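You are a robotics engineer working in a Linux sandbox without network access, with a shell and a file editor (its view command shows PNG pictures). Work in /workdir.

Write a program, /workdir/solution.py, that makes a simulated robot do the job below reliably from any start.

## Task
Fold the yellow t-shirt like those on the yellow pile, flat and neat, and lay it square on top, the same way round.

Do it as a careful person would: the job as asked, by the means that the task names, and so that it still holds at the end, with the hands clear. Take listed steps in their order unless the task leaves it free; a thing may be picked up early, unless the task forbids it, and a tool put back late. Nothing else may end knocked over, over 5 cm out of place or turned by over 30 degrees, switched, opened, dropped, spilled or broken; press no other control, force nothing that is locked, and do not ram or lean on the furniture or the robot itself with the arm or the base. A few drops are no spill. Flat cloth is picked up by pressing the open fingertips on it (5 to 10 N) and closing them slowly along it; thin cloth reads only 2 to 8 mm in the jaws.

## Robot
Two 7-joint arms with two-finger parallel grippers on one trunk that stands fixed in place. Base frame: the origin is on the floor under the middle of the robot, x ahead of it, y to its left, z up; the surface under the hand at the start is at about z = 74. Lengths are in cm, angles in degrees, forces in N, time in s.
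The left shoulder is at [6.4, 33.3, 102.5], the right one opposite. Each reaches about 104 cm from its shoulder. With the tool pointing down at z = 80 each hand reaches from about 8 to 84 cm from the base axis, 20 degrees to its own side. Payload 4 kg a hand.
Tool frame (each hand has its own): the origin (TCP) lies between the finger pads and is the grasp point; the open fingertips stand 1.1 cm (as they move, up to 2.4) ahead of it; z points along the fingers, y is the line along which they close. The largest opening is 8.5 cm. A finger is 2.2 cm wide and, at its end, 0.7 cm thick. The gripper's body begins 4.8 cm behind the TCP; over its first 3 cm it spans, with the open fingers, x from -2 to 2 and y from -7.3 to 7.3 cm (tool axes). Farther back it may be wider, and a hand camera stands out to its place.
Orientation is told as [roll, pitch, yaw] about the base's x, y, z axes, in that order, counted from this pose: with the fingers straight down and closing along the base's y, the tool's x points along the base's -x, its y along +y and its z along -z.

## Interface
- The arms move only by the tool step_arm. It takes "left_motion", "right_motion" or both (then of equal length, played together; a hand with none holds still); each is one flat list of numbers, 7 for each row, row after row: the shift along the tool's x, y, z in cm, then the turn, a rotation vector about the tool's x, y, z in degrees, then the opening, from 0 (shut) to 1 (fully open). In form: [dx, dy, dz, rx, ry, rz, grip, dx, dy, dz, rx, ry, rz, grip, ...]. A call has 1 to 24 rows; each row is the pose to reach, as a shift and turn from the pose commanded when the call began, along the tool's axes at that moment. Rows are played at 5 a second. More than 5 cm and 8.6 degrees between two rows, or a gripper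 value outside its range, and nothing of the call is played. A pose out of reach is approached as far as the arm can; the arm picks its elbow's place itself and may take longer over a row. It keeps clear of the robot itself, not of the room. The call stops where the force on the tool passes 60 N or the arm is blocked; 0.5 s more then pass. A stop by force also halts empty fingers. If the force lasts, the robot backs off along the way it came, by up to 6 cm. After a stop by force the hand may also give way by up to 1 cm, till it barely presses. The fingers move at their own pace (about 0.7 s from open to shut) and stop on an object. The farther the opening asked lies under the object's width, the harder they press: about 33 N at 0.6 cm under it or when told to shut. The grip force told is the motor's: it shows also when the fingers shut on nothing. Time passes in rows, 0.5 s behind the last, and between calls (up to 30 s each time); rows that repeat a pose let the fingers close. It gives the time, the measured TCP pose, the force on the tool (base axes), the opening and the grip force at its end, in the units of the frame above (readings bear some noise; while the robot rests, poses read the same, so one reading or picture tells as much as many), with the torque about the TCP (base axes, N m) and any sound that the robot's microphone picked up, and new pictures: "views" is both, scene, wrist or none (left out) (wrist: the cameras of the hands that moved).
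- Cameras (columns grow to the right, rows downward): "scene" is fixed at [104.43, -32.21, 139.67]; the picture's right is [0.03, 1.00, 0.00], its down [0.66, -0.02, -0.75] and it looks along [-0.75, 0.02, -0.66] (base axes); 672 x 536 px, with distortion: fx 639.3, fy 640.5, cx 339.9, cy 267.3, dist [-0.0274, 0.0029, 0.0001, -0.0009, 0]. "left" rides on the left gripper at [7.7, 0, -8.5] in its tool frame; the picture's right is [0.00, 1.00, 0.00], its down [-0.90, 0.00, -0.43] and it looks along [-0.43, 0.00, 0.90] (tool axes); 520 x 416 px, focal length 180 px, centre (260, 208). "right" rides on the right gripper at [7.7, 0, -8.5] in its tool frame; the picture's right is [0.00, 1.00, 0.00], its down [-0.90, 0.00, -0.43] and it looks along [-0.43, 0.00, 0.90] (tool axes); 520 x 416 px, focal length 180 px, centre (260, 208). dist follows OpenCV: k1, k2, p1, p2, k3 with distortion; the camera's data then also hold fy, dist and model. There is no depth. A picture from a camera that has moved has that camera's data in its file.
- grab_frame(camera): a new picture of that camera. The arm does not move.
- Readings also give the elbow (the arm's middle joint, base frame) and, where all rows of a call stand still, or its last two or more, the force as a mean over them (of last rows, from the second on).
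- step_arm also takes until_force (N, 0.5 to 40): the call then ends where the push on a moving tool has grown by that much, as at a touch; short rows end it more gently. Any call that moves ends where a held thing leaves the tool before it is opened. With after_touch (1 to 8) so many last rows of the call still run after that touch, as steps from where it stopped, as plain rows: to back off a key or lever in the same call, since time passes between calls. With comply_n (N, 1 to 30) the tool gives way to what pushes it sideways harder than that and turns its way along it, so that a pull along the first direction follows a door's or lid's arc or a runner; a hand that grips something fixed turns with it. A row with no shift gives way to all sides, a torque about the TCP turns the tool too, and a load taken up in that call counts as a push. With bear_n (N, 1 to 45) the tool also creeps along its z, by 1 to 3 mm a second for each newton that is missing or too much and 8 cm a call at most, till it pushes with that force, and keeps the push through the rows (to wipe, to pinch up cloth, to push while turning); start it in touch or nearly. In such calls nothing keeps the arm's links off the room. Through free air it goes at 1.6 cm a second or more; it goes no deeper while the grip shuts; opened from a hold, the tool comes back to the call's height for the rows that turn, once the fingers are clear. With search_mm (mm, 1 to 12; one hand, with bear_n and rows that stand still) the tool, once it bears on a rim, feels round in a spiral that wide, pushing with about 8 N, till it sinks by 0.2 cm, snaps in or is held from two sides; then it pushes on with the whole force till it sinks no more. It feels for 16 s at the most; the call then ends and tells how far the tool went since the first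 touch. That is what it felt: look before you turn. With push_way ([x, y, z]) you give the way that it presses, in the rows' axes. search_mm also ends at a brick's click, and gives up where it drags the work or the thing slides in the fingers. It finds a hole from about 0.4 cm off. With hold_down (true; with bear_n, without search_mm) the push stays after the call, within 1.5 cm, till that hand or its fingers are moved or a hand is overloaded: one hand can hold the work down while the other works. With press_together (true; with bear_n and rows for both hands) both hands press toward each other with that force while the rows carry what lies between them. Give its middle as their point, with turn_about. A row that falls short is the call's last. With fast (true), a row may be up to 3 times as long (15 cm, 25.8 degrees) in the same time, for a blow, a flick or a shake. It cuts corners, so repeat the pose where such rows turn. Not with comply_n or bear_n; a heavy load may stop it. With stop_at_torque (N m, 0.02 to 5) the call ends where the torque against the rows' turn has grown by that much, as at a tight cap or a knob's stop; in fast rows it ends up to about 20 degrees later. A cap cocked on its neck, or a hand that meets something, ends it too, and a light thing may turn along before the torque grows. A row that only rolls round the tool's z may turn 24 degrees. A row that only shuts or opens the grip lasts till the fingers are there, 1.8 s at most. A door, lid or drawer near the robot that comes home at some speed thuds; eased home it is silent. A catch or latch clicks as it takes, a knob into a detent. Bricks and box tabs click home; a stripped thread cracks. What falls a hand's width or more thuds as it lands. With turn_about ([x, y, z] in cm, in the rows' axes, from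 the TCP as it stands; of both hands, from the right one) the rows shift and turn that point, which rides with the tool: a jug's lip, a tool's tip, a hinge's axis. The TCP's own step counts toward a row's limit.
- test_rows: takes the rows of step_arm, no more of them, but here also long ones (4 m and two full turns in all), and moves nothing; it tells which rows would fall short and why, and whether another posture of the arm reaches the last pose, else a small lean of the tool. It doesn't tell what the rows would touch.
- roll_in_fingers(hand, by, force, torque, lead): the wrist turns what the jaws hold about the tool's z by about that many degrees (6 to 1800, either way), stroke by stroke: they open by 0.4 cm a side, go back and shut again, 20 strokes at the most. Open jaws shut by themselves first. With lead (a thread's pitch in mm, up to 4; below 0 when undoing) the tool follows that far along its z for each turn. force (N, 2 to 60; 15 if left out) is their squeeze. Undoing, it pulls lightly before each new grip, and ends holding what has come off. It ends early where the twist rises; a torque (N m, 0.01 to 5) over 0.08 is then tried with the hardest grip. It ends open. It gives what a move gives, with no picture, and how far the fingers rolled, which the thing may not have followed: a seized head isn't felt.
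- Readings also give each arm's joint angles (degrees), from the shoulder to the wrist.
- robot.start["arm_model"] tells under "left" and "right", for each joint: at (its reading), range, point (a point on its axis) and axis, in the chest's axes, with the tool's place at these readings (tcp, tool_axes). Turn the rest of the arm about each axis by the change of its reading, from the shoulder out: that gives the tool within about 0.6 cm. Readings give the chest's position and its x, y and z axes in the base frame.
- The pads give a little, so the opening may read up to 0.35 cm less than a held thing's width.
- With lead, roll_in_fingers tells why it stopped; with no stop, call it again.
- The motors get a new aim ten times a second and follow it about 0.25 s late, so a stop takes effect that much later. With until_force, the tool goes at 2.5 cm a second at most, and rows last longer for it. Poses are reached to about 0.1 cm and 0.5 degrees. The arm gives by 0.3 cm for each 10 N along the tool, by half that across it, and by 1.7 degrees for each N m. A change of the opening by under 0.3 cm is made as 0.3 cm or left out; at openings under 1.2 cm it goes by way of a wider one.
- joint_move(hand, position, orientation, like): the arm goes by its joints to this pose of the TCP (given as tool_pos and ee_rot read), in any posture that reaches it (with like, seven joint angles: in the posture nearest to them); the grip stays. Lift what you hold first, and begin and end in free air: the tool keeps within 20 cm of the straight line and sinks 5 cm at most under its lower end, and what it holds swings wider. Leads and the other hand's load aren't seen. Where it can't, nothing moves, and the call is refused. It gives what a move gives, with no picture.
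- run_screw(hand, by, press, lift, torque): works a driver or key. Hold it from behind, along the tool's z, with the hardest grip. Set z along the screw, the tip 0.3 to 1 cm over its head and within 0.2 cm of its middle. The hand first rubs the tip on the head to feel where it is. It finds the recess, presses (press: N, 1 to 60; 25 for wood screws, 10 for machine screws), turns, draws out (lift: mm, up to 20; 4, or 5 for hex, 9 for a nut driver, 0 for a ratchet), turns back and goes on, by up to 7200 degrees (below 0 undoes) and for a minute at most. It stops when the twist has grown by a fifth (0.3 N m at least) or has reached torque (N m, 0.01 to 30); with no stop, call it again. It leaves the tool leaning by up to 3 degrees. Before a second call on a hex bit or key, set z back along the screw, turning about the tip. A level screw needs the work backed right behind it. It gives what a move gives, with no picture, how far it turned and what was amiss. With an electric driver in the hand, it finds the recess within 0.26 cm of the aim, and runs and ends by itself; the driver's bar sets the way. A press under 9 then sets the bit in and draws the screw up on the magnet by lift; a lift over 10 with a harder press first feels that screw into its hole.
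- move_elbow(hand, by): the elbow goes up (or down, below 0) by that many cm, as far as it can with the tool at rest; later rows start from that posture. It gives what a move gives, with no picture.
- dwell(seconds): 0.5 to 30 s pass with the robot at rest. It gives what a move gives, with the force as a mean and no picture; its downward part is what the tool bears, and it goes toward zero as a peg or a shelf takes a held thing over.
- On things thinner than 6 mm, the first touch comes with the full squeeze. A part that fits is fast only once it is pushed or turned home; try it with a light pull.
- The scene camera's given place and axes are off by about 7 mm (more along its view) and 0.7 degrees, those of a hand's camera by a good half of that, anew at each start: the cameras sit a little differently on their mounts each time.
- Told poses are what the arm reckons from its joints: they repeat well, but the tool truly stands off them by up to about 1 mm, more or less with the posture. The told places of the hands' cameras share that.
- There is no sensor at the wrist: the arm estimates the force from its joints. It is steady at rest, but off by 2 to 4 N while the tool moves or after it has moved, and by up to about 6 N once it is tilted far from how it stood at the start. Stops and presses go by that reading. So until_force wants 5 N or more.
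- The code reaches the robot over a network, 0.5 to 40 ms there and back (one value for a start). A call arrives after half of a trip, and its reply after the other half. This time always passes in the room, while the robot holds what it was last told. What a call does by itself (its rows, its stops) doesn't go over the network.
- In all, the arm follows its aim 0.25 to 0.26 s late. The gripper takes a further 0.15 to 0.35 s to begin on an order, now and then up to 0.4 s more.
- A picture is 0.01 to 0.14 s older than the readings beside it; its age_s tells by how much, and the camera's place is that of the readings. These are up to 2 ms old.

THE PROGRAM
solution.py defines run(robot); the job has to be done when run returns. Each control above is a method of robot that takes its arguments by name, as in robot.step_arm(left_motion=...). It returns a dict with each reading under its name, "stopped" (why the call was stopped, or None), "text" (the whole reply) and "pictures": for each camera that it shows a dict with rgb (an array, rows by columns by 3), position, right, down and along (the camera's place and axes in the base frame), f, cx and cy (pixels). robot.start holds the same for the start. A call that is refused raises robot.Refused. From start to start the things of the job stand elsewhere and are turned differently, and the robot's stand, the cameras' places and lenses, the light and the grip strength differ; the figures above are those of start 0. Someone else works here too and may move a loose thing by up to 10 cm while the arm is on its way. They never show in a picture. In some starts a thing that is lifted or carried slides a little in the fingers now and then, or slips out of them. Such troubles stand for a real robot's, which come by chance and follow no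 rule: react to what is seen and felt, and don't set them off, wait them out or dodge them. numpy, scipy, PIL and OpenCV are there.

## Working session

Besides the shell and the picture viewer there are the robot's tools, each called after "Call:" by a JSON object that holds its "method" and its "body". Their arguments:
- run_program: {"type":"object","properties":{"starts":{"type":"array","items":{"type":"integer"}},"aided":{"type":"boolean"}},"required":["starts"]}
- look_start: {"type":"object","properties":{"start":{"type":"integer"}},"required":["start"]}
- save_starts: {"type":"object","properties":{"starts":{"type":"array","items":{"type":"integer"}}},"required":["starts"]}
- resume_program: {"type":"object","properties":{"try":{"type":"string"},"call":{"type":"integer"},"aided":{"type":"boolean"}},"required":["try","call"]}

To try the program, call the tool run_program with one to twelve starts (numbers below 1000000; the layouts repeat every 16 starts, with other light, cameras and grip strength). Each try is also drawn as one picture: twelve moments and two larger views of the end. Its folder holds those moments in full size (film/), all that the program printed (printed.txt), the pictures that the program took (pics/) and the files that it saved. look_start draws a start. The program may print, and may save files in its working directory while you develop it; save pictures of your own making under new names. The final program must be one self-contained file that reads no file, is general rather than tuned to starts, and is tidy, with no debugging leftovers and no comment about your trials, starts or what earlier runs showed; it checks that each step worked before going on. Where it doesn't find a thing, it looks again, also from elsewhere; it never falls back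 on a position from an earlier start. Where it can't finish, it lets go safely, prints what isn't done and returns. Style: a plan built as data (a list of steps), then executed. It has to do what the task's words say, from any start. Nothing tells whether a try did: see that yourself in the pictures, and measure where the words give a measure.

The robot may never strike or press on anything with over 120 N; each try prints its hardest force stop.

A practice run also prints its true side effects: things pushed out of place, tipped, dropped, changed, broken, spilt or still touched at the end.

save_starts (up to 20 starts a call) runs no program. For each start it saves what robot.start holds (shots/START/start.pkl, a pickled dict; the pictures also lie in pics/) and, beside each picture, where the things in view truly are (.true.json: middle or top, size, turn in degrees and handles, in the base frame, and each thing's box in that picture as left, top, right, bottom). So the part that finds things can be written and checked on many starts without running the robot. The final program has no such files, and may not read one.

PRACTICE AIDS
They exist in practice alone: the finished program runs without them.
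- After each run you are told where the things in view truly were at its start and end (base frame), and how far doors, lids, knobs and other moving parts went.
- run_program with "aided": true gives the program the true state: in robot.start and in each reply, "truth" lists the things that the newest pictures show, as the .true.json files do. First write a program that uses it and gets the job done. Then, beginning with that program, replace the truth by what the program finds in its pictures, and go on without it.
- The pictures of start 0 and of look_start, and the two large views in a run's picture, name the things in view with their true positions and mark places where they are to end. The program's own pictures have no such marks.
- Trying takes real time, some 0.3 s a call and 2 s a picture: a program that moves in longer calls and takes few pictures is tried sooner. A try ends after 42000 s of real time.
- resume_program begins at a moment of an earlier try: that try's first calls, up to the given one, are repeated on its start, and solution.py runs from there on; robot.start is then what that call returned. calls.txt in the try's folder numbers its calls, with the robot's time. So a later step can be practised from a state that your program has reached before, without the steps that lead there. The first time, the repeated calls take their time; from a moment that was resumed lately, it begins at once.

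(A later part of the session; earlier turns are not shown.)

```bash
cd /workdir; ls; ls dev; wc -l dev/a_head.py dev/b_arm.py dev/c_see.py dev/key.py dev/d_job.py; cat dev/build.sh; cat dev/a_head.py dev/key.py
```

```text
dev
pics
runs
shots
solution.py
start0
a_head.py
b_arm.py
base.py
build.sh
c_see.py
d_job.py
e2.py
e3.py
key.py
lay16.py
lib.py
load.py
mall.sh
mock.py
mockrun.py
old
old5
ortho.py
see.py
sheet.py
strip.py
t1.py
topmap.py
world.py
   69 dev/a_head.py
  299 dev/b_arm.py
  224 dev/c_see.py
    8 dev/key.py
  570 dev/d_job.py
 1170 total
cd /workdir && cat dev/a_head.py dev/b_arm.py dev/c_see.py dev/key.py dev/d_job.py > solution.py
from contextlib import suppress

import cv2
import numpy as np
from scipy.ndimage import map_coordinates
from scipy.optimize import least_squares
from scipy.spatial.transform import Rotation, Slerp
LOG = open('log.txt', 'w')  #dev
def log(*a): print(*a, file=LOG, flush=True)  #dev
def r1(x): return np.round(np.asarray(x, float), 1).tolist()  #dev

HANDS = ("left", "right")
TABLE_Z = 74.0
UP = np.array([0.0, 0.0, 1.0])


# ---------------------------------------------------------------- plane geometry

def unit(v):
    return v / (np.linalg.norm(v, axis=-1, keepdims=True) + 1e-9)


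def way(degrees):
    """Unit vector(s) in the table's plane."""
    return np.stack([np.cos(np.radians(degrees)), np.sin(np.radians(degrees))], -1)


def angle(v):
    return np.degrees(np.arctan2(v[..., 1], v[..., 0]))


def wrap(degrees):
    return (degrees + 180) % 360 - 180


def left_of(v):
    return np.stack([-v[..., 1], v[..., 0]], -1)


def above(xy, height):
    """Point(s) at a height over the table."""
    xy = np.asarray(xy, float)
    return np.concatenate([xy, np.broadcast_to(TABLE_Z + height, xy.shape[:-1])[..., None]], -1)


def over(x):
    return np.maximum(x, 0)


def apart(a, b):
    return np.linalg.norm(a - b, axis=-1)


class Frame:
    """A garment's own axes on the table: y runs toward the collar, x to the right of that."""

    def __init__(self, origin, up):
        self.origin, self.up, self.right = origin, up, -left_of(up)

    def at(self, x, y):
        return self.origin + np.multiply.outer(x, self.right) + np.multiply.outer(y, self.up)

    def own(self, xy):
        return (xy - self.origin) @ self.right, (xy - self.origin) @ self.up


class Setback(Exception):
    """A step did not work out; the text says how."""

KEY={(49.0, -57.0): 0, (44.0, -53.0): 1, (42.0, -56.0): 2, (43.0, -57.0): 3, (49.0, -59.0): 4, (32.0, -48.0): 5, (42.0, -46.0): 6, (44.0, -62.0): 7, (45.0, -11.0): 8, (38.0, -57.0): 9, (48.0, -25.0): 10, (48.0, -58.0): 11, (40.0, -52.0): 12, (39.0, -49.0): 13, (44.0, -50.0): 14, (46.0, -43.0): 15}  #dev
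V = {}  #dev
def variants(robot):  #dev
    p = np.array(robot.start['right_tool_pos'][:2]); k = KEY[min(KEY, key=lambda q: np.linalg.norm(p - q))]  #dev
    i = [1, 2, 3, 4, 5, 7, 8, 10, 11, 12, 13, 14, 0, 6, 9, 15].index(k)  #dev
    V.update(bear=i % 2, taut=i // 2 % 2, lays=3, least=0, shift=[0, 1.2, 0.5][i % 3], small=[2.5, 3.0][i // 3 % 2], sweep=[2.0, 0.8][i // 6 % 2],  #dev
             half=[-1, -1, 1][(i // 2) % 3], margin=0.5, wide=[4.5, 3.5][(i + i // 4) % 2], final=[2.5, 1.0][i // 3 % 2], first=[1, -1][i // 4 % 2])  #dev
    log('start', k, V)  #dev
```

```bash
cd /workdir; cat dev/b_arm.py
```

```text
# ---------------------------------------------------------------- the arms

SHOULDER = {"left": np.array([6.2, 33.1, 102.5]), "right": np.array([6.2, -33.1, 102.5])}
UPPER_ARM, FOREARM, HAND = 42.1, 31.4, 33.3     # the hand: from the wrist to the fingertips
TIP = 2.3                                       # nearly shut fingertips stand this far ahead of the TCP
FULL_OPEN = 8.5
CAMERA = np.array([7.7, 0.0, -8.5 - TIP])       # from the fingertips, in the tool's axes
BULK = np.array([[0, 0, -2, 1.8], [0, 3.5, -7, 2.5], [0, -3.5, -7, 2.5], [0, 0, -13, 5], [0, 0, -22, 5],
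                 [0, 0, -33, 6], [7.5, 2, -12, 2.5], [7.5, -2, -12, 2.5], [-3.5, 0, -12, 3]])  # balls
RADII = np.r_[BULK[:, 3], [5.5] * 7]


def tool(heading, lean=0.0, roll=0.0):
    """Tool axes: the camera faces along the heading, the fingers lean that way and roll to the left."""
    heading, lean, roll = (a[..., None] for a in np.broadcast_arrays(*map(np.radians, (heading, lean, roll))))
    ahead = np.concatenate([np.cos(heading), np.sin(heading), 0 * heading], -1)
    up = np.cos(roll) * UP + np.sin(roll) * np.cross(ahead, UP)
    sine, cosine = np.sin(lean), np.cos(lean)
    return np.stack([cosine * ahead + sine * up, np.cross(ahead, up), sine * ahead - cosine * up], -1)


def heading_of(axes):
    return angle(axes[:2, 1]) + 90


def between(first, second, share):
    return Slerp([0, 1], Rotation.from_matrix([first, second]))(share).as_matrix()


def sag(axes):
    """How far the lowest corner of nearly shut fingers lies under the middle of their tips."""
    return 1.1 * abs(axes[2, 0]) + 2.0 * abs(axes[2, 1])


def bearing(hand, point):
    return angle(np.asarray(point)[..., :2] - SHOULDER[hand][:2])


def arm_joints(hand, tip, fingers):
    """Wrist and (raised) elbow for fingertips at `tip` that point along `fingers`."""
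    wrist = tip - HAND * fingers
    line = wrist - SHOULDER[hand]
    far = np.linalg.norm(line, axis=-1, keepdims=True)
    out = line / far
    run = np.clip((far ** 2 + UPPER_ARM ** 2 - FOREARM ** 2) / (2 * far), -UPPER_ARM, UPPER_ARM)
    rise = np.sqrt(UPPER_ARM ** 2 - run ** 2)
    return wrist, SHOULDER[hand] + run * out + rise * unit(UP - out * out[..., 2:])


def wrist_bend(hand, tip, fingers):
    wrist, elbow = arm_joints(hand, tip, fingers)
    return np.degrees(np.arccos(np.clip((unit(wrist - elbow) * fingers).sum(-1), -1, 1)))


def strain(hand, tip, fingers):
    """Above zero where the arm cannot take this pose."""
    far = apart(tip - HAND * fingers, SHOULDER[hand])
    return np.max([far - 71.8, 26.5 - far, (wrist_bend(hand, tip, fingers) - 111) / 3], 0)


def eased(hand, tip, axes):
    """The axes, tilted no more than the arm needs to hold the fingertips there."""
    if strain(hand, tip, axes[:, 2]) <= 0:
        return axes
    tilts = np.arange(-90, 100, 0.5)
    turns = Rotation.from_rotvec(np.outer(tilts, np.r_[way(bearing(hand, tip) - 90), 0]), degrees=True)
    best = np.argmin(1000 * over(strain(hand, tip, turns.apply(axes[:, 2]))) + np.abs(tilts))
    return turns[best].as_matrix() @ axes


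def lean_table():
    leans = np.array(sorted(range(-20, 92, 2), key=abs))
    out, height = np.meshgrid(np.arange(0.5, 120), np.arange(0, 72, 2), indexing="ij")
    tip = above(np.stack([out, 0 * out], -1) + SHOULDER["left"][:2], height)[:, :, None]
    fine = strain("left", tip, tool(0, leans)[..., 2]) <= -0.5
    return np.where(fine.any(-1), leans[fine.argmax(-1)], 180)


LEANS = lean_table()


def lean_needed(hand, xy, height):
    """Least lean with which the hand reaches these places; 180 where it cannot."""
    return LEANS[np.minimum(apart(xy, SHOULDER[hand][:2]), 119).astype(int), int(min(height, 70) / 2)]


def effort(hand, xy, height=0):
    """A cost for working at these places, which rises steeply toward the end of the reach."""
    lean = np.abs(lean_needed(hand, xy, height))
    if height > 8:
        return over(lean - 60) / 10 + 100 * (lean > 84)
    return (lean / 40) ** 2 + over(lean - 42) / 2 + 100 * (lean > 54)


def body(hand, tip, axes):
    """The centres of the balls (see RADII) that fill gripper and arm."""
    wrist, elbow = arm_joints(hand, tip, axes[..., 2])
    links = [wrist + share * (elbow - wrist) for share in (1 / 3, 2 / 3, 1)]
    links += [elbow + share * (SHOULDER[hand] - elbow) for share in (0.25, 0.5, 0.75, 1)]
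    gripper = tip[..., None, :] + np.einsum("...ij,bj->...bi", axes, BULK[:, :3])
    return np.concatenate([gripper, np.stack(links, -2)], -2)


def room_between(left, right):
    """The gap between two bodies."""
    square = (left ** 2).sum(-1)[..., None] + (right ** 2).sum(-1)[..., None, :] - 2 * left @ np.swapaxes(right, -1, -2)
    return (np.sqrt(over(square)) - RADII - RADII[:, None]).min((-1, -2))


def crowding(left_xy, right_xy, height=0):
    """A cost for the arms being in each other's way with their fingertips at these places."""
    bodies = [body(hand, above(xy, height), tool(bearing(hand, xy), np.minimum(lean_needed(hand, xy, height), 90)))
              for hand, xy in zip(HANDS, (left_xy, right_xy))]
    return (over(10 - room_between(*bodies)) / 5) ** 2


# How a hand may stand on a point: the cost of a degree off the heading, the most lean, the most roll.
PINCHING, LAYING, LOOSE, ALOFT = (1 / 25, 55, 0), (1 / 20, 55, 30), (1 / 90, 55, 0), (1 / 60, 86, 75)


def postures(hand, tip, headings, manner):
    """The best few ways (costs, axes) to stand on a point, near one of these headings."""
    twisting, most_lean, most_roll = manner
    own = bearing(hand, tip)
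    heads = wrap(np.r_[np.arange(-120, 121, 10), np.array(headings) - own])
    head, lean, roll = (a.ravel() for a in np.meshgrid(
        own + heads[np.abs(heads) < 130], np.arange(-24, most_lean, 2), np.arange(-most_roll, most_roll + 1, 15)))
    axes = tool(head, lean, roll)
    fingers = axes[..., 2]
    tilt = np.degrees(np.arccos(-fingers[:, 2]))
    stretch = np.maximum(strain(hand, tip, fingers), strain(hand, tip + 3 * UP, fingers))
    cost = (twisting * np.min([np.abs(wrap(head - h)) for h in headings], 0) + np.abs(head - own) / 300
            + tilt / 40 + over(tilt - most_lean + 15) / 6 + np.abs(roll) / (most_roll + 10)
            + 20 * over(stretch + 0.4) + over(28 - wrist_bend(hand, tip, fingers)) / 8)
    order = np.argsort(cost)
    kinds = np.unique((head // 20 * 10000 + lean // 10 * 100 + roll // 15)[order], return_index=True)[1]
    best = order[np.sort(kinds)[:80 if most_roll else 30]]
    return cost[best], axes[best]


def view_pose(hand, xy, height):
    """A pose whose camera, at this height, has the place in the middle of what the fingers leave free."""
    head = bearing(hand, xy)
    for lean in range(10, 70, 2):
        axes = tool(head, lean)
        tip = above(xy - way(head) * height * np.tan(np.radians(lean - 6)), height) - axes @ CAMERA
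        if strain(hand, tip, axes[:, 2]) <= -2:
            break
    return tip, axes, FULL_OPEN


class Arms:
    """Moves the fingertips of one or both hands along straight legs."""

    def __init__(self, robot):
        self.robot = robot
        self.state = dict(robot.start)
        self.opening = {hand: min(self.width(hand), FULL_OPEN) for hand in HANDS}
        self.opening = {hand: w if w > 2 else 0.0 for hand, w in self.opening.items()}  #dev
        self.calls, self.truths = 0, {}  #dev
        self.note(robot.start)  #dev

    def note(self, reply):  #dev
        for t in reply.get('truth', []):  #dev
            if t['name'] == 'yellow t-shirt': self.truths['shirt'] = t  #dev
            if t['name'].startswith('folded'): self.truths[round((t['centre'][2] - 75) / 2.1)] = t  #dev
  #dev
    def call(self, control, **arguments):
        try:
            reply = getattr(self.robot, control)(**arguments)
        except self.robot.Refused as refusal:
            raise Setback(f"the robot refused a move ({refusal})") from None
        self.state.update(reply)
        self.calls += 1; self.note(reply)  #dev
        return reply

    def axes(self, hand):
        turn = Rotation.from_euler("xyz", self.state[hand + "_ee_rot"], degrees=True)
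        return turn.as_matrix() @ np.diag([-1.0, 1, -1])

    def tip(self, hand):
        return np.array(self.state[hand + "_tool_pos"], float) + TIP * self.axes(hand)[:, 2]

    def body(self, hand):
        return body(hand, self.tip(hand), self.axes(hand))

    def width(self, hand):
        return self.state[hand + "_width"]

    def push(self, hand):
        return self.state[hand + "_force"][2]

    def picture(self, camera):
        return self.call("grab_frame", camera=camera)["pictures"][camera]

    def stances(self, tips, headings, manner):
        """Tool axes for each of these hands on its point, with room between the arms."""
        options = {hand: postures(hand, tip, headings[hand], manner) for hand, tip in tips.items()}
        bodies = [body(hand, tips[hand], options[hand][1]) if hand in tips else self.body(hand)[None] for hand in HANDS]
        costs = [options[hand][0] if hand in tips else np.zeros(1) for hand in HANDS]
        gap = room_between(bodies[0][:, None], bodies[1][None])
        cost = costs[0][:, None] + costs[1] + over(9 - gap) / 2 + 2 * over(4 - gap)
        best = dict(zip(HANDS, np.unravel_index(np.argmin(cost), cost.shape)))
        return {hand: options[hand][1][best[hand]] for hand in tips}

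    def rows(self, legs, fast=False):
        """Cuts legs into rows. A leg maps a hand to (fingertips, axes, opening), None keeping a part;
        it may also name its least number of "rows" and its longest "step"."""
        hands = [hand for hand in HANDS if any(hand in leg for leg in legs)]
        now = {hand: (self.tip(hand), self.axes(hand), self.opening[hand]) for hand in hands}
        rows = {hand: [] for hand in hands}
        shares = np.linspace(0, 1, 21)
        for leg in legs:
            need, moves = np.full(20, leg.get("rows", 1) / 20.01), {}
            for hand in hands:
                start = now[hand]
                goal = [old if new is None else new for new, old in zip((*leg.get(hand, ()), None, None, None), start)]
                turns = Rotation.from_matrix([start[1]] + [
                    eased(hand, start[0] + s * (goal[0] - start[0]), axes)
                    for s, axes in zip(shares[1:], between(start[1], goal[1], shares[1:]))])
                step = apart(goal[0], start[0]) / 20 / leg.get("step", 13.5 if fast else 4.5)
                swing = np.degrees((turns[1:] * turns[:-1].inv()).magnitude()) / (24 if fast else 8)
                need = np.maximum(need, np.maximum(step, swing))
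                moves[hand] = start, goal, Slerp(shares, turns)
                now[hand] = goal[0], turns[-1].as_matrix(), goal[2]
            total = np.r_[0, np.cumsum(need)]
            for s in np.interp(np.linspace(0, total[-1], int(np.ceil(total[-1])) + 1)[1:], total, shares):
                for hand, (start, goal, turns) in moves.items():
                    rows[hand].append((start[0] + s * (goal[0] - start[0]), turns(s).as_matrix(),
                                       start[2] + s * (goal[2] - start[2])))
        return rows

    def clearance(self, rows):
        """The least gap between the arms along these rows."""
        return room_between(*(body(hand, *(np.array([row[i] for row in rows[hand]]) for i in (0, 1)))
                              if hand in rows else self.body(hand) for hand in HANDS)).min()

    def play(self, rows, **options):
        """Plays rows; tells whether a touch that was asked for ended them."""
        if self.clearance(rows) < 3.5: log('   TIGHT', self.calls + 1, round(self.clearance(rows), 1))  #dev
        for first in range(0, len(next(iter(rows.values()))), 24):
            goals = {}
            for hand, path in rows.items():
                here, axes, flat = np.array(self.state[hand + "_tool_pos"]), self.axes(hand), []
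                for goals[hand], turned, self.opening[hand] in path[first:first + 24]:
                    flat += [*(axes.T @ (goals[hand] - TIP * turned[:, 2] - here)),
                             *Rotation.from_matrix(axes.T @ turned).as_rotvec(degrees=True),
                             np.clip(self.opening[hand] / FULL_OPEN, 0, 1)]
                options[hand + "_motion"] = [float(x) for x in flat]
            stopped = self.call("step_arm", **options)["stopped"]
            if stopped and "until_force" in options:
                return True
            if stopped:
                raise Setback(stopped)
            if "bear_n" not in options and any(apart(goal, self.tip(hand)) > 2.5 for hand, goal in goals.items()):
                log('   SHORT', self.state['text'][:300])  #dev
                raise Setback("an arm fell short")
        return False

    def go(self, *legs, **options):
        return self.play(self.rows(legs, options.get("fast")), **options)

    def travel(self, goals, *first):
        """Takes empty hands quickly through free air, one after the other where they would meet."""
        orders = [[goals]] + [[{hand: goals[hand]} for hand in order] for order in (HANDS, HANDS[::-1]) if len(goals) > 1]
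        options = []
        for order in orders:
            options.append(self.rows([*first, *order], True))
            if self.clearance(options[-1]) > 5:
                break
        self.play(max(options, key=lambda rows: min(self.clearance(rows), 5)), fast=True)

    def unwinding(self, hand, goal):
        """A pose on the way to the goal that unwinds the wrist's last joint."""
        model = self.robot.start["arm_model"][hand]
        sense = np.sign(np.dot(model["axis"][6], model["tool_axes"][2]))
        roll = -0.6 * sense * self.state[hand + "_joint angles"][6]
        return (self.tip(hand) + goal[0]) / 2, self.axes(hand) @ Rotation.from_euler("z", roll, degrees=True).as_matrix()

    def right_wrists(self, hands):
        """Turns back a wrist that has flipped over; the hands must be in free air."""
        for hand in hands:
            joints = self.state[hand + "_joint angles"]
            if abs(joints[4]) > 125 or joints[5] < -10:
                log('   FLIPPED', hand, joints)  #dev
                self.call("joint_move", hand=hand, position=self.state[hand + "_tool_pos"],
                          orientation=self.state[hand + "_ee_rot"], like=[*joints[:4], 0, 70, 0])

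    def show(self, tag):  #dev
        st = self.state  #dev
        log(f"[{self.calls}] {tag} t={st['clock']}", *[f"\n    {h[0]}: {r1(self.tip(h))} head {wrap(heading_of(self.axes(h))):.0f} lean {np.degrees(np.arcsin(self.axes(h)[2,0])):.0f} roll {np.degrees(np.arcsin(self.axes(h)[2,1])):.0f} F{st[h+'_force']} w{st[h+'_width']} q{[round(q) for q in st[h+'_joint angles']]}" for h in HANDS])  #dev
  #dev
    def tell(self, frame=None):  #dev
        t = self.truths.get('shirt')  #dev
        if not t: return  #dev
        own = lambda P: [r1([*frame.own(np.array(p[:2])), p[2] - 74]) for p in P] if frame else P  #dev
        log('   truth', 'own', own(t['own_corners']), 'neck', own([t['neck']]), 'corners', own(t['corners']), {k: t[k] for k in t if k not in ('own_corners', 'neck', 'corners', 'name', 'box')})  #dev
```

```bash
cd /workdir; cat dev/c_see.py
```

```text
# ---------------------------------------------------------------- pictures

def project(shot, points):
    """Pixels of points in a picture; far outside it for those that cannot be in it."""
    d = np.asarray(points, float) - np.array(shot["position"])
    depth = d @ shot["along"]
    depth = np.where(depth > 1, depth, np.nan)
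    x, y = d @ shot["right"] / depth, d @ shot["down"] / depth
    if "dist" in shot:
        k1, k2, p1, p2, k3 = shot["dist"]
        r = x * x + y * y
        k = np.where(r < 1, 1 + k1 * r + k2 * r ** 2 + k3 * r ** 3, np.nan)
        x, y = x * k + 2 * p1 * x * y + p2 * (r + 2 * x * x), y * k + p1 * (r + 2 * y * y) + 2 * p2 * x * y
    pixels = np.stack([shot["f"] * x + shot["cx"], shot.get("fy", shot["f"]) * y + shot["cy"]], -1)
    return np.nan_to_num(pixels, nan=-99.0).clip(-9999, 9999).astype(np.float32)


def sample(shot, points, image):
    pixels = project(shot, points)
    return cv2.remap(image, pixels[..., 0], pixels[..., 1], cv2.INTER_LINEAR)


def sample_mask(shot, points, mask):
    return sample(shot, points, mask.astype(np.uint8) * 255) > 127


def channels(shot):
    return cv2.GaussianBlur(shot["rgb"].astype(np.float32), (0, 0), 0.7).transpose(2, 0, 1)


def is_table(shot):
    r, g, b = channels(shot)
    tint = (g - r) / (g + 1)
    green = (g > 1.01 * b) & (b > 0.88 * r)
    sure = green & (tint > 0.08) & (g > 60)
    if not sure.any():
        return sure
    return green & (tint > 0.45 * np.median(tint[sure])) & (g > 0.55 * np.median(g[sure]))


def is_dyed(shot):
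    """Pixels of the shirts' strong yellow or of the print's brown."""
    r, g, b = channels(shot)
    return opened((r > 0.97 * g) & (r - b > 0.45 * r) & (r > 30), 1)


def is_print(shot):
    r, g, b = channels(shot)
    dyed, redness = is_dyed(shot), (r - g) / (np.abs(r - b) + 1)
    return opened(dyed & (redness > np.percentile(redness[dyed], 30) + 0.13), 1) if dyed.any() else dyed


def is_cloth(shot):
    """Dyed pixels with their blurred rim and the pale spot inside the print."""
    r, g, b = channels(shot)
    dyed = is_dyed(shot)
    return dyed | grown(dyed, 1) & (r - b > 0.3 * r) | grown(is_print(shot), 12) & (r > g) & (r - b > 0.1 * r) & (r > 110)


def disc(radius):
    return cv2.getStructuringElement(cv2.MORPH_ELLIPSE, (2 * radius + 1, 2 * radius + 1))


def opened(mask, radius):
    return cv2.morphologyEx(mask.astype(np.uint8), cv2.MORPH_OPEN, disc(radius)) > 0


def grown(mask, radius):
    return cv2.dilate(mask.astype(np.uint8), disc(radius)) > 0


def outline(mask):
    """Cells (row, column) round the largest patch of a mask."""
    return max(cv2.findContours(mask.astype(np.uint8), cv2.RETR_EXTERNAL, cv2.CHAIN_APPROX_NONE)[0],
               key=cv2.contourArea)[:, 0, ::-1]


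def filled(cells, shape):
    return cv2.fillPoly(np.zeros(shape, np.uint8), [np.ascontiguousarray(cells[:, ::-1], np.int32)], 1) > 0


def largest(mask):
    """The largest patch, with its holes filled."""
    return filled(outline(mask), mask.shape) if mask.any() else mask


def hull(mask):
    return filled(cv2.convexHull(np.argwhere(mask).astype(np.int32))[:, 0], mask.shape)


class Grid:
    """Square cells on the table's plane, from the corner `low` to the corner `high`."""

    def __init__(self, low, high, cell):
        self.low, self.cell = np.array(low, float), cell
        self.xy = np.stack(np.meshgrid(*(np.arange(a, b, cell) for a, b in zip(low, high)), indexing="ij"), -1)

    def read(self, values, xy):
        cells = np.moveaxis((xy - self.low) / self.cell, -1, 0)
        return map_coordinates(values, cells.reshape(2, -1), float, 1, "nearest").reshape(cells.shape[1:])

    def depth(self, mask):
        """Distance to the mask's edge: positive inside it, negative outside."""
        inside, outside = (cv2.distanceTransform(m.astype(np.uint8), cv2.DIST_L2, 5) for m in (mask, ~mask))
        return (inside - outside + 0.5 - mask) * self.cell


ROOM = Grid((0, -150), (160, 110), 0.5)


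def table_seen(shots):
    return opened(np.any([sample_mask(s, above(ROOM.xy, 0), is_table(s)) for s in shots], 0), 2)


def front_edge(top):
    """The table's near edge: the direction into the table, and its distance from the base."""
    rim = ROOM.xy[tuple(outline(top).T)]
    best = (0,)
    for into in way(np.arange(-80, 80, 0.5)):
        far = rim @ into
        near = np.percentile(far, 3) + 0.5
        best = max(best, ((np.abs(far - near) < 0.8).sum(), into, near), key=lambda b: b[0])
    return best[1:]


# ---------------------------------------------------------------- garments seen from above

BODY, LENGTH, NECK = 15.7, 44.2, 5.3            # the shirt: half its width, its length, half its collar
CREASE = 0.045                                  # shading that marks a wrinkle


def both_sides(*strokes):
    """Points along strokes (start, end, count) and along their mirror images, as x and y."""
    half = np.concatenate([np.linspace(*stroke) for stroke in strokes])
    return np.concatenate([half, half * (-1, 1)]).T


def flat_shape():
    """The outline of the spread shirt, without its sleeves."""
    return both_sides(((1, 0), (13, 0), 5), ((BODY, 3), (BODY, 24), 8),
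                      ((11.5, LENGTH - 2.1), (NECK, LENGTH - 0.4), 4), ((3, LENGTH - 1.5), (1, LENGTH - 1.8), 2))


def folded_shape(width, length):
    """The outline of the shirt with its sides folded in, from the collar down to this length."""
    return both_sides(((1, 0), (width / 2 - 2, 0), 4), ((width / 2, 2), (width / 2, length - 4), 8),
                      ((7.5, length - 1.7), (NECK - 0.5, length - 0.2), 3), ((3, length - 0.9), (1, length - 1.1), 2))


class View:
    """The cloth round a place as a picture shows it, mapped onto the level at which it lies."""

    def __init__(self, shot, centre, height, radius, allowed):
        self.grid = Grid(centre - radius, centre + radius, 0.25)
        level = above(self.grid.xy, height)
        allowed, brown = allowed(level), sample_mask(shot, level, is_print(shot))
        yellow = largest(opened(sample_mask(shot, level, is_dyed(shot)) & ~brown & allowed, 1))
        if self.area(yellow) < 15:
            raise Setback("no cloth is in view")
        self.mask = largest(opened(sample_mask(shot, level, is_cloth(shot)) & allowed & grown(hull(yellow), 3), 1))
        self.print = largest(opened(brown & self.mask, 2))
        self.light = np.log(sample(shot, level, channels(shot)[1]) + 5)
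        self.depth = cv2.GaussianBlur(self.grid.depth(self.mask), (0, 0), 1.2)
        self.points, self.rim = self.grid.xy[self.mask], self.grid.xy[tuple(outline(self.mask).T)]
        self.centre = self.points.mean(0)
        self.face_up = self.area(self.print) > 25
        self.image = sample(shot, level, shot['rgb'])  #dev

    def area(self, mask):
        return mask.sum() * self.grid.cell ** 2

    def fit(self, shape, frame, size=()):
        """The frame and size with which a shape lies on the cloth's edge, and how far the cloth passes its points."""
        def misfit(values):
            return self.grid.read(self.depth, Frame(values[:2], way(values[2])).at(*shape(*values[3:])))

        found = least_squares(misfit, [*frame.origin, angle(frame.up), *size], loss="soft_l1", f_scale=0.5, max_nfev=40)
        return Frame(found.x[:2], way(found.x[2])), found.x[3:], found.fun

    def fit_folded(self):
        """Frame, size and a measure of misfit of a folded shirt that shows its print."""
        if not self.face_up:
            raise Setback("no folded shirt shows its print")
        emblem, fits = self.grid.xy[self.print].mean(0), []
        for up in way(np.arange(0, 360, 45)):
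            frame, size, misfit = self.fit(folded_shape, Frame(emblem - 5 * up, up), (0.6 * 2 * BODY, LENGTH / 2))
            fits.append((frame, size, np.abs(misfit).mean() + apart(frame.at(0, 5), emblem) / 5))
        return min(fits, key=lambda fit: fit[2])

    def wrinkles(self, frame, width, low, high):
        """The share of a patch of plain cloth that is shaded by wrinkles."""
        x, y = frame.own(self.grid.xy)
        plain = ((self.depth > 1.2) & ~grown(self.print, 5)).astype(np.float32)
        fine, broad = (cv2.GaussianBlur(self.light * plain, (0, 0), s) / (cv2.GaussianBlur(plain, (0, 0), s) + 1e-6)
                       for s in (2, 8))
        patch = (plain > 0) & (np.abs(x) < width / 2) & (y > low) & (y < high)
        return (np.abs(fine - broad) > CREASE)[patch].mean() if patch.any() else 1.0

    def grip(self, scores):
        """The point of the rim that scores best, and the direction from there into the cloth."""
        point = self.rim[np.argmax(scores)]
        return point, unit(self.points[apart(self.points, point) < 4].mean(0) - point)

    def sharpness(self):
        """For each point of the rim, how little cloth lies round it."""
        share = cv2.filter2D(self.mask.astype(np.float32), -1, disc(12) / disc(12).sum())
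        return 1 - self.grid.read(share, self.rim)

    def extent(self, xy, direction):
        """How far the cloth reaches from a point along a direction."""
        across, along = Frame(xy, direction).own(self.rim)
        near = np.abs(across) < max(0.5, np.abs(across).min() + 0.2)
        return along[near].max()

    def draw(self, name, frame, shape=None, marks=()):  #dev
        im = self.image[..., ::-1].copy(); px = lambda p: tuple(int(v) for v in ((p - self.grid.low) * 4)[::-1])  #dev
        for p in self.rim[::3]: im[px(p)[::-1]] = (255, 0, 0)  #dev
        if shape is not None:  #dev
            for p in frame.at(*shape): cv2.circle(im, px(p), 1, (0, 0, 255), -1)  #dev
        for p in marks: cv2.circle(im, px(p), 3, (255, 0, 255), 1)  #dev
        X, Y = np.meshgrid(np.arange(-32, 32, 0.2), np.arange(54, -10, -0.2))  #dev
        c = ((frame.at(X, Y) - self.grid.low) * 4).astype(np.float32)  #dev
        cv2.imwrite(name + '.png', cv2.remap(im, c[..., 1], c[..., 0], cv2.INTER_LINEAR))  #dev
```

```bash
cd /workdir; sed -n 1,290p dev/d_job.py
```

```text
# ---------------------------------------------------------------- the table and what stands on it

CORNERS = np.array([(-1, -1), (1, -1), (1, 1), (-1, 1)])
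HELD = 0.08                                     # the least opening that means cloth in the jaws
GRIP = 6.6                                      # the folded shirt is held this far to each side of its middle


class Bench(Arms):
    """Looks at the table, and keeps track of its free room and of the pile."""

    def __init__(self, robot):
        super().__init__(robot)
        self.shots = [robot.start["pictures"][hand] for hand in HANDS]
        self.into = self.edge = self.inside = self.room = None
        self.pile = self.home = self.half = self.top = None
        self.misses = 0

    def aside(self):
        """A shift of the viewpoint that changes with every fruitless look."""
        return way(137 * self.misses) * min(6 * self.misses, 14)

    def rest_pose(self, hand):
        heading = angle(self.into) + (20 if hand == "left" else -15)
        return above(SHOULDER[hand][:2] + 46 * way(heading), 32), tool(heading, 12), FULL_OPEN

    def withdraw(self, goals):
        """Takes empty hands up and away to these poses."""
        rise = {hand: (self.tip(hand) + 7 * UP,) for hand in goals if self.tip(hand)[2] < TABLE_Z + 15}
        self.travel(goals, *[rise] * bool(rise))
        self.right_wrists(goals)

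    def look(self, place, height):
        """The right hand's picture from over a place; an empty left hand keeps out of it."""
        goals = {"right": view_pose("right", place, height)}
        if self.opening["left"] > 0 and apart(self.tip("left"), self.rest_pose("left")[0]) > 3:
            goals["left"] = self.rest_pose("left")
        self.withdraw(goals)
        return self.picture("right")

    def map_table(self):
        green = table_seen(self.shots)
        cloth = np.any([sample_mask(shot, above(ROOM.xy, 0), is_cloth(shot)) for shot in self.shots], 0)
        self.inside = np.minimum(ROOM.depth(hull(largest(green))), ROOM.xy @ self.into - self.edge)
        self.room = ROOM.depth(~opened((self.inside > 1.5) & ~green & ~grown(cloth, 4), 3))
        cv2.imwrite('map.png', np.dstack([np.clip(self.room * 20, 0, 255), np.clip(self.inside * 20, 0, 255), cloth * 255]).astype(np.uint8))  #dev

    def survey(self):
        seen = table_seen(self.shots[:2])
        if seen.sum() * ROOM.cell ** 2 < 300:
            self.go({hand: view_pose(hand, SHOULDER[hand][:2] + (50, 0) + self.aside(), 55) for hand in HANDS})
            self.shots[:2] = [self.picture(hand) for hand in HANDS]
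            raise Setback("the table is not in view")
        self.into, near = front_edge(largest(seen))
        self.edge = near + 1.2                  # the table's green front face makes its edge look nearer
        goals = {}
        for hand, x, y, height in (("left", -18, 25, 46), ("right", -20, 29, 54)):
            foot = SHOULDER[hand][:2] + self.into * (self.edge - SHOULDER[hand][:2] @ self.into)
            goals[hand] = view_pose(hand, Frame(foot, self.into).at(x, y) + self.aside(), height)
        self.go({hand: self.unwinding(hand, goals[hand]) for hand in HANDS}, goals, fast=True)
        self.shots += [self.picture(hand) for hand in HANDS]
        self.map_table()

    def pile_gap(self, xy, pile=None):
        """Distance from the pile, whose shirts do not lie quite flush."""
        x, y = (pile or self.pile).own(xy)
        return np.maximum(np.abs(x) - self.half[0] - 0.5, np.abs(y - 0.6) - self.half[1] - 0.6)

    def free(self, xy):
        return np.minimum(ROOM.read(self.room, xy), self.pile_gap(xy))

    def shirt_view(self, shot, place, radius=42, height=0.4):
        """The cloth on the table, without the pile."""
        eye = np.array(shot["position"])

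        def allowed(level):
            sights = [eye + (level - eye) * (TABLE_Z + z - eye[2]) / (level[..., 2:] - eye[2])
                      for z in np.linspace(0, self.top, 4)]
            return (ROOM.read(self.inside, level[..., :2]) > -2) & (self.pile_gap(np.array(sights)[..., :2]) > 0.5).all(0)

        return View(shot, place, height, radius, allowed)

    def pile_view(self, shot, place, height):
        return View(shot, place, height, 22, lambda level: apart(level[..., :2], place) < 21)

    def find_pile(self):
        """Knows the pile by its print and outline, and feels how high it is."""
        fits, level = [], 5
        for shot in self.shots[-2:]:
            brown = sample_mask(shot, above(ROOM.xy, level), is_print(shot)) & (self.inside > 0)
            count, patches = cv2.connectedComponents(opened(brown, 2).astype(np.uint8))
            for patch in range(1, count):
                with suppress(Setback):
                    fits.append(self.pile_view(shot, ROOM.xy[patches == patch].mean(0), level).fit_folded())
        frame, size, misfit = min(fits, key=lambda fit: fit[2], default=(None, None, np.inf))
        log('   pile candidates', [(r1(f[0].origin), r1(f[1]), round(f[2], 2)) for f in fits])  #dev
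        if misfit > 2.5:
            self.misses += 1
            raise Setback("no pile is in view")
        middle = frame.at(0, size[1] / 2)
        self.travel({"right": (above(middle, 17), tool(bearing("right", middle)), 3), "left": self.rest_pose("left")})
        self.go({"right": (above(middle, 11),)})
        touched = self.go({"right": (above(middle, 1),), "step": 0.5}, until_force=6)
        self.top = self.tip("right")[2] - TABLE_Z
        self.go({"right": (self.tip("right") + 5 * UP,)})
        if not touched or self.top > 10:
            raise Setback("the pile's top was not felt")
        self.measure_pile(middle)
        self.home = self.pile

    def measure_pile(self, expected):
        for attempt in range(3):
            place = expected + 5 * attempt * way(120 * attempt)
            shot = self.look(place, self.top + 34 + 5 * attempt)
            with suppress(Setback):
                view = self.pile_view(shot, place, self.top - 1)
                frame, size, misfit = view.fit_folded()
                view.draw(f'v{self.calls:03d}_pile', frame, folded_shape(*size))  #dev
                if misfit < 1.5:
                    if self.half is None:
                        self.half = size / 2 + (0.45, 0.6)      # rounded edges make a pile look smaller
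                    self.pile = Frame(frame.at(0, size[1] / 2 + 0.45), frame.up)
                    log(f'[{self.calls}] t={self.state["clock"]} pile', r1(self.pile.origin), round(angle(frame.up), 1), 'expected', r1(expected), 'size', r1(size), 'misfit', round(misfit, 2), 'top', round(self.top, 2), 'truth', [(t['centre'], wrap(t['yaw'] + 90)) for k, t in self.truths.items() if k != 'shirt'])  #dev
                    self.shots.append(shot)
                    return
        raise Setback("the pile is not where it was expected")

    def pushing_side(self, centre, stroke):
        """The normal of the face that a stroke pushes on, and the point beside it where the fingers go down."""
        axis = int(abs(stroke @ self.pile.up) > abs(stroke @ self.pile.right))
        ahead = (self.pile.right, self.pile.up)[axis]
        ahead = ahead * np.sign(stroke @ ahead)
        return ahead, centre - ahead * (self.half[axis] + 3.3)

    def first_stroke(self, goal, tolerance, room):
        """A push along one of the pile's axes, aslant only as far as friction allows, in the roomier order."""
        x, y = self.pile.own(goal)

        def cost(centre, end):
            if apart(centre, end) < tolerance:
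                return 0
            start = self.pushing_side(centre, end - centre)[1]
            corners = Frame(end, self.pile.up).at(*(CORNERS * self.half).T)
            return (5 + over(11 - ROOM.read(room, start)) ** 2 / 8 + over(27 - apart(start, SHOULDER["right"][:2])) ** 2
                    + (over(2 - ROOM.read(room, corners)) ** 2 + over(-4 - ROOM.read(self.inside, corners)) ** 2).sum())

        stops = [self.pile.at(np.clip(x, -abs(y) / 5, abs(y) / 5), y), self.pile.at(x, np.clip(y, -abs(x) / 5, abs(x) / 5))]
        stops = [stop for stop in stops if apart(stop, self.pile.origin) > 0.7 * tolerance]
        return min(stops, key=lambda stop: cost(self.pile.origin, stop) + cost(stop, goal)) - self.pile.origin

    def push_pile(self, stroke):
        ahead, start = self.pushing_side(self.pile.origin, stroke)
        end = start + 2.2 * ahead + stroke
        backward = abs(wrap(angle(ahead) - bearing("right", start))) > 125
        axes = tool(angle(-ahead)) if backward else tool(angle(ahead), 10)
        log('   push', r1(self.pile.own(self.pile.origin + stroke)), 'from', r1(start), 'backward', backward)  #dev
        self.travel({"right": (above(start, self.top + 11), axes, 4.5)})
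        self.go({"right": (above(start, self.top + 1.5), axes)})
        blocked = self.go({"right": (above(start, 1.3), axes), "step": 0.5}, until_force=8)
        if blocked and self.tip("right")[2] > TABLE_Z + 2:
            raise Setback("there is no room for the fingers beside the pile")
        height = self.tip("right")[2] - TABLE_Z + 0.3 * blocked
        blocked = self.go({"right": (above(end, height), axes), "step": 0.5}, until_force=20)
        self.show(f'pushed, blocked {blocked}')  #dev
        back = self.tip("right")[:2] - 2 * ahead
        self.go({"right": (above(back, 2),)}, {"right": (above(back, self.top + 6),)})
        self.measure_pile(self.pile.origin + stroke + back + 2 * ahead - end)
        if blocked:
            raise Setback("the pile does not slide")

    def move_pile(self, goal, tolerance, room):
        for _ in range(6):
            if apart(self.pile.origin, goal) < tolerance:
                return
            self.push_pile(self.first_stroke(goal, tolerance, room))
        raise Setback("the pile does not go where it is pushed")

    def fetch_pile(self):
        """Slides the pile to where both hands reach over it, leaving the most room on its left."""
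        heap = self.shirt_view(self.shots[3], self.pile.origin + 25 * left_of(self.into), 60, 1.5)
        self.place = heap.centre
        centres = ROOM.xy[::2, ::2][self.inside[::2, ::2] > 9]
        centres = centres[apart(centres, self.pile.origin) < 45]
        pile, (x, y) = Frame(centres, self.pile.up), self.pile.own(centres)
        corners = np.array([pile.at(*corner) for corner in CORNERS * self.half])
        leftmost = ((corners - SHOULDER["left"][:2]) @ -left_of(self.into)).min(0)
        cost = (over(apart(pile.at(-GRIP, self.half[1] + 2), SHOULDER["left"][:2]) - 99.5) ** 2 / 2
                + over(27.5 - apart(pile.at(0, -self.half[1] - 3.3), SHOULDER["right"][:2])) ** 2
                + 2 * over(11.5 - ROOM.read(self.inside, centres)) ** 2
                + (over(3 - ROOM.read(self.room, corners)) ** 2).sum(0)
                + over(2 - self.pile_gap(heap.rim[::6, None], pile).min(0)) ** 2 / 2
                + over(38 - leftmost) ** 2 / 30
                + np.hypot(x, y) / 30 + 1.0 * (np.minimum(np.abs(x), np.abs(y)) > np.hypot(x, y) / 5))
        best = np.argmin(cost)
        log(f'   parking {r1(centres[best])} own {r1([x[best], y[best]])} cost {cost[best]:.1f} leftmost {leftmost[best]:.0f} v {ROOM.read(self.inside, centres[best]):.1f} reach {apart(pile.at(-GRIP, self.half[1] + 2)[best], SHOULDER["left"][:2]):.1f}')  #dev
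        self.move_pile(centres[best], 1.6, np.minimum(self.room, 4 - heap.grid.read(heap.depth, ROOM.xy)))
        self.map_table()

    def return_pile(self):
        self.measure_pile(self.pile.origin)
        self.move_pile(self.home.origin, 2, self.room)
        if abs(wrap(angle(self.pile.up) - angle(self.home.up))) > 25:
            print("The pile stands turned against how it stood.")


# ---------------------------------------------------------------- handling cloth

class Hands(Bench):
    """Pinches, lays, folds and lets go of cloth."""

    def press_and_shut(self, low, shifts, clear, press):
        self.go({hand: (low[hand] + clear * UP,) for hand in low})
        before = {hand: self.push(hand) for hand in low}
        if V['bear']:  #dev
            self.go({"rows": 2 + int(3 * clear), **{hand: () for hand in low}},  #dev
                    {"rows": 4, **{hand: (self.tip(hand) + shifts[hand], None, 0) for hand in low}}, {"rows": 3}, bear_n=press)  #dev
            for h in low: log(f'   pinch(bear) {h} at {r1(low[h])} dz {self.tip(h)[2] - low[h][2]:.2f} F {before[h]} {self.push(h)} width {self.width(h)} t={self.state["clock"]}')  #dev
            return  #dev
        self.go({"step": 0.5, **{hand: (low[hand] - 0.9 * UP,) for hand in low}}, until_force=6)
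        deep = {hand: self.tip(hand) - UP * (np.clip((press - self.push(hand) + before[hand]) / 18, 0.15, 0.5)
                                             + 0.2 * self.axes(hand)[2, 0]) for hand in low}
        touch = {h: (round(self.tip(h)[2] - low[h][2], 2), self.push(h)) for h in low}  #dev
        self.go({hand: (deep[hand],) for hand in low},
                {"rows": 2, **{hand: (deep[hand] + shifts[hand], None, 1.5) for hand in low}},
                {hand: (None, None, 0) for hand in low})
        for h in low: log(f'   pinch {h} at {r1(low[h])} touch {touch[h]} F {before[h]} {self.push(h)} width {self.width(h)} t={self.state["clock"]}')  #dev

    def pinch(self, grips, across=None, opening=3.5, rest=0.35, least=HELD, clear=1.0):
        """Pinches cloth of thickness `rest`; a grip is a place and the direction from the cloth's edge inward.
        With `across` the jaws close along that direction, and the inner finger stays where it is."""
        headings = {hand: [bearing(hand, place)] if across is None else [angle(across) + 90, angle(across) - 90]
                    for hand, (place, _) in grips.items()}
        axes = self.stances({hand: above(place, rest) for hand, (place, _) in grips.items()}, headings, PINCHING)
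        for attempt in range(3):
            low = {hand: above(place + 0.7 * attempt * inward, rest + 1.1 * abs(axes[hand][2, 0]))
                   for hand, (place, inward) in grips.items()}
            if attempt == 0:
                self.travel({hand: (low[hand] + (clear + 1 + sag(axes[hand])) * UP - 6 * axes[hand][:, 2], axes[hand], opening)
                             for hand in low})
            else:
                self.go({hand: (None, None, opening) for hand in low}, {hand: (self.tip(hand) + 2 * UP,) for hand in low})
            shifts = {hand: axes[hand][:, 1] * (0 if across is None else axes[hand][:2, 1] @ across) * opening / 2 for hand in low}
            self.press_and_shut(low, shifts, clear, 8 + 2 * attempt)
            grips = {hand: grip for hand, grip in grips.items() if self.width(hand) < (least if attempt < 2 else HELD)}
            if not grips:
                return
        raise Setback("the fingers found no hold")

    def tauten(self, most):
        """Draws the right hand away from the left until the cloth between them pulls; gives the span to keep."""
        self.go({hand: (self.tip(hand) + 5 * UP,) for hand in HANDS})
        left, right = (self.tip(hand) for hand in HANDS)
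        taut = self.go({"step": 0.5, "right": (left + unit(right - left) * most,)}, until_force=6)
        log(f'   tauten {apart(left, right):.1f} -> {apart(left, self.tip("right")):.1f} taut {taut} F {self.state["left_force"]} {self.state["right_force"]}')  #dev
        return apart(left, self.tip("right")) - 1.2 * taut

    def lay(self, ends, trail, drop, drag, rest, manner, support=0.0):
        """Lifts what both hands hold clear of the table and lays it down, the hands coming to `ends`;
        the cloth, which hangs down by `drop`, is left trailing in the direction `trail`."""
        left, right = (self.tip(hand) for hand in HANDS)
        line, middle = ends["right"] - ends["left"], (ends["left"] + ends["right"]) / 2
        turn = wrap(angle(line) - angle(right - left))
        low = self.stances({hand: above(ends[hand], support + rest) for hand in HANDS},
                           {hand: [heading_of(self.axes(hand)) + turn] for hand in HANDS}, manner)
        start, goal = (left + right) / 2, above(middle + trail * (drop + drag), support + drop + 3)
        high = self.stances({hand: goal + np.r_[ends[hand] - middle, 0] for hand in HANDS},
                            {hand: [heading_of(low[hand])] for hand in HANDS}, ALOFT)
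        legs = []
        for rise, share in ((0.45, 0.2), (0.95, 0.55), (1, 1)):
            centre = start + (goal - start) * (share, share, rise)
            span = np.interp(rise, (0, 1), (apart(left[:2], right[:2]), np.linalg.norm(line)))
            half = np.r_[way(angle(line) - turn * (1 - share)) * span / 2, 0]
            legs.append({hand: (centre + sign * half, between(self.axes(hand), high[hand], share))
                         for hand, sign in zip(HANDS, (-1, 1))})
        legs.append({"rows": 3})
        for back, height, share, step in ((drop - 3, drop - 4, 0.1, 3.5), (3, rest + 1.5, 1, 3.5), (0, rest, 1, 1.8)):
            legs.append({"step": step, **{hand: (above(ends[hand] + trail * back, support + height + share * sag(low[hand])),
                                                 between(high[hand], low[hand], share)) for hand in HANDS}})
        self.go(*legs)
        self.show(f'laid, turn {turn:.0f}')  #dev
        self.check_hold(HANDS)

    def fold_over(self, ends, rest):
        """Carries what the hands hold over the lying cloth to `ends`."""
        starts = {hand: self.tip(hand)[:2] for hand in ends}
        low = self.stances({hand: above(ends[hand], rest) for hand in ends},
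                           {hand: [heading_of(self.axes(hand))] for hand in ends}, LAYING)
        length = max(apart(starts[hand], ends[hand]) for hand in ends)
        arc = (0.2, 0.5 + 0.2 * length), (0.5, 1 + 0.36 * length), (0.85, rest + 0.1 * length), (1, rest)
```

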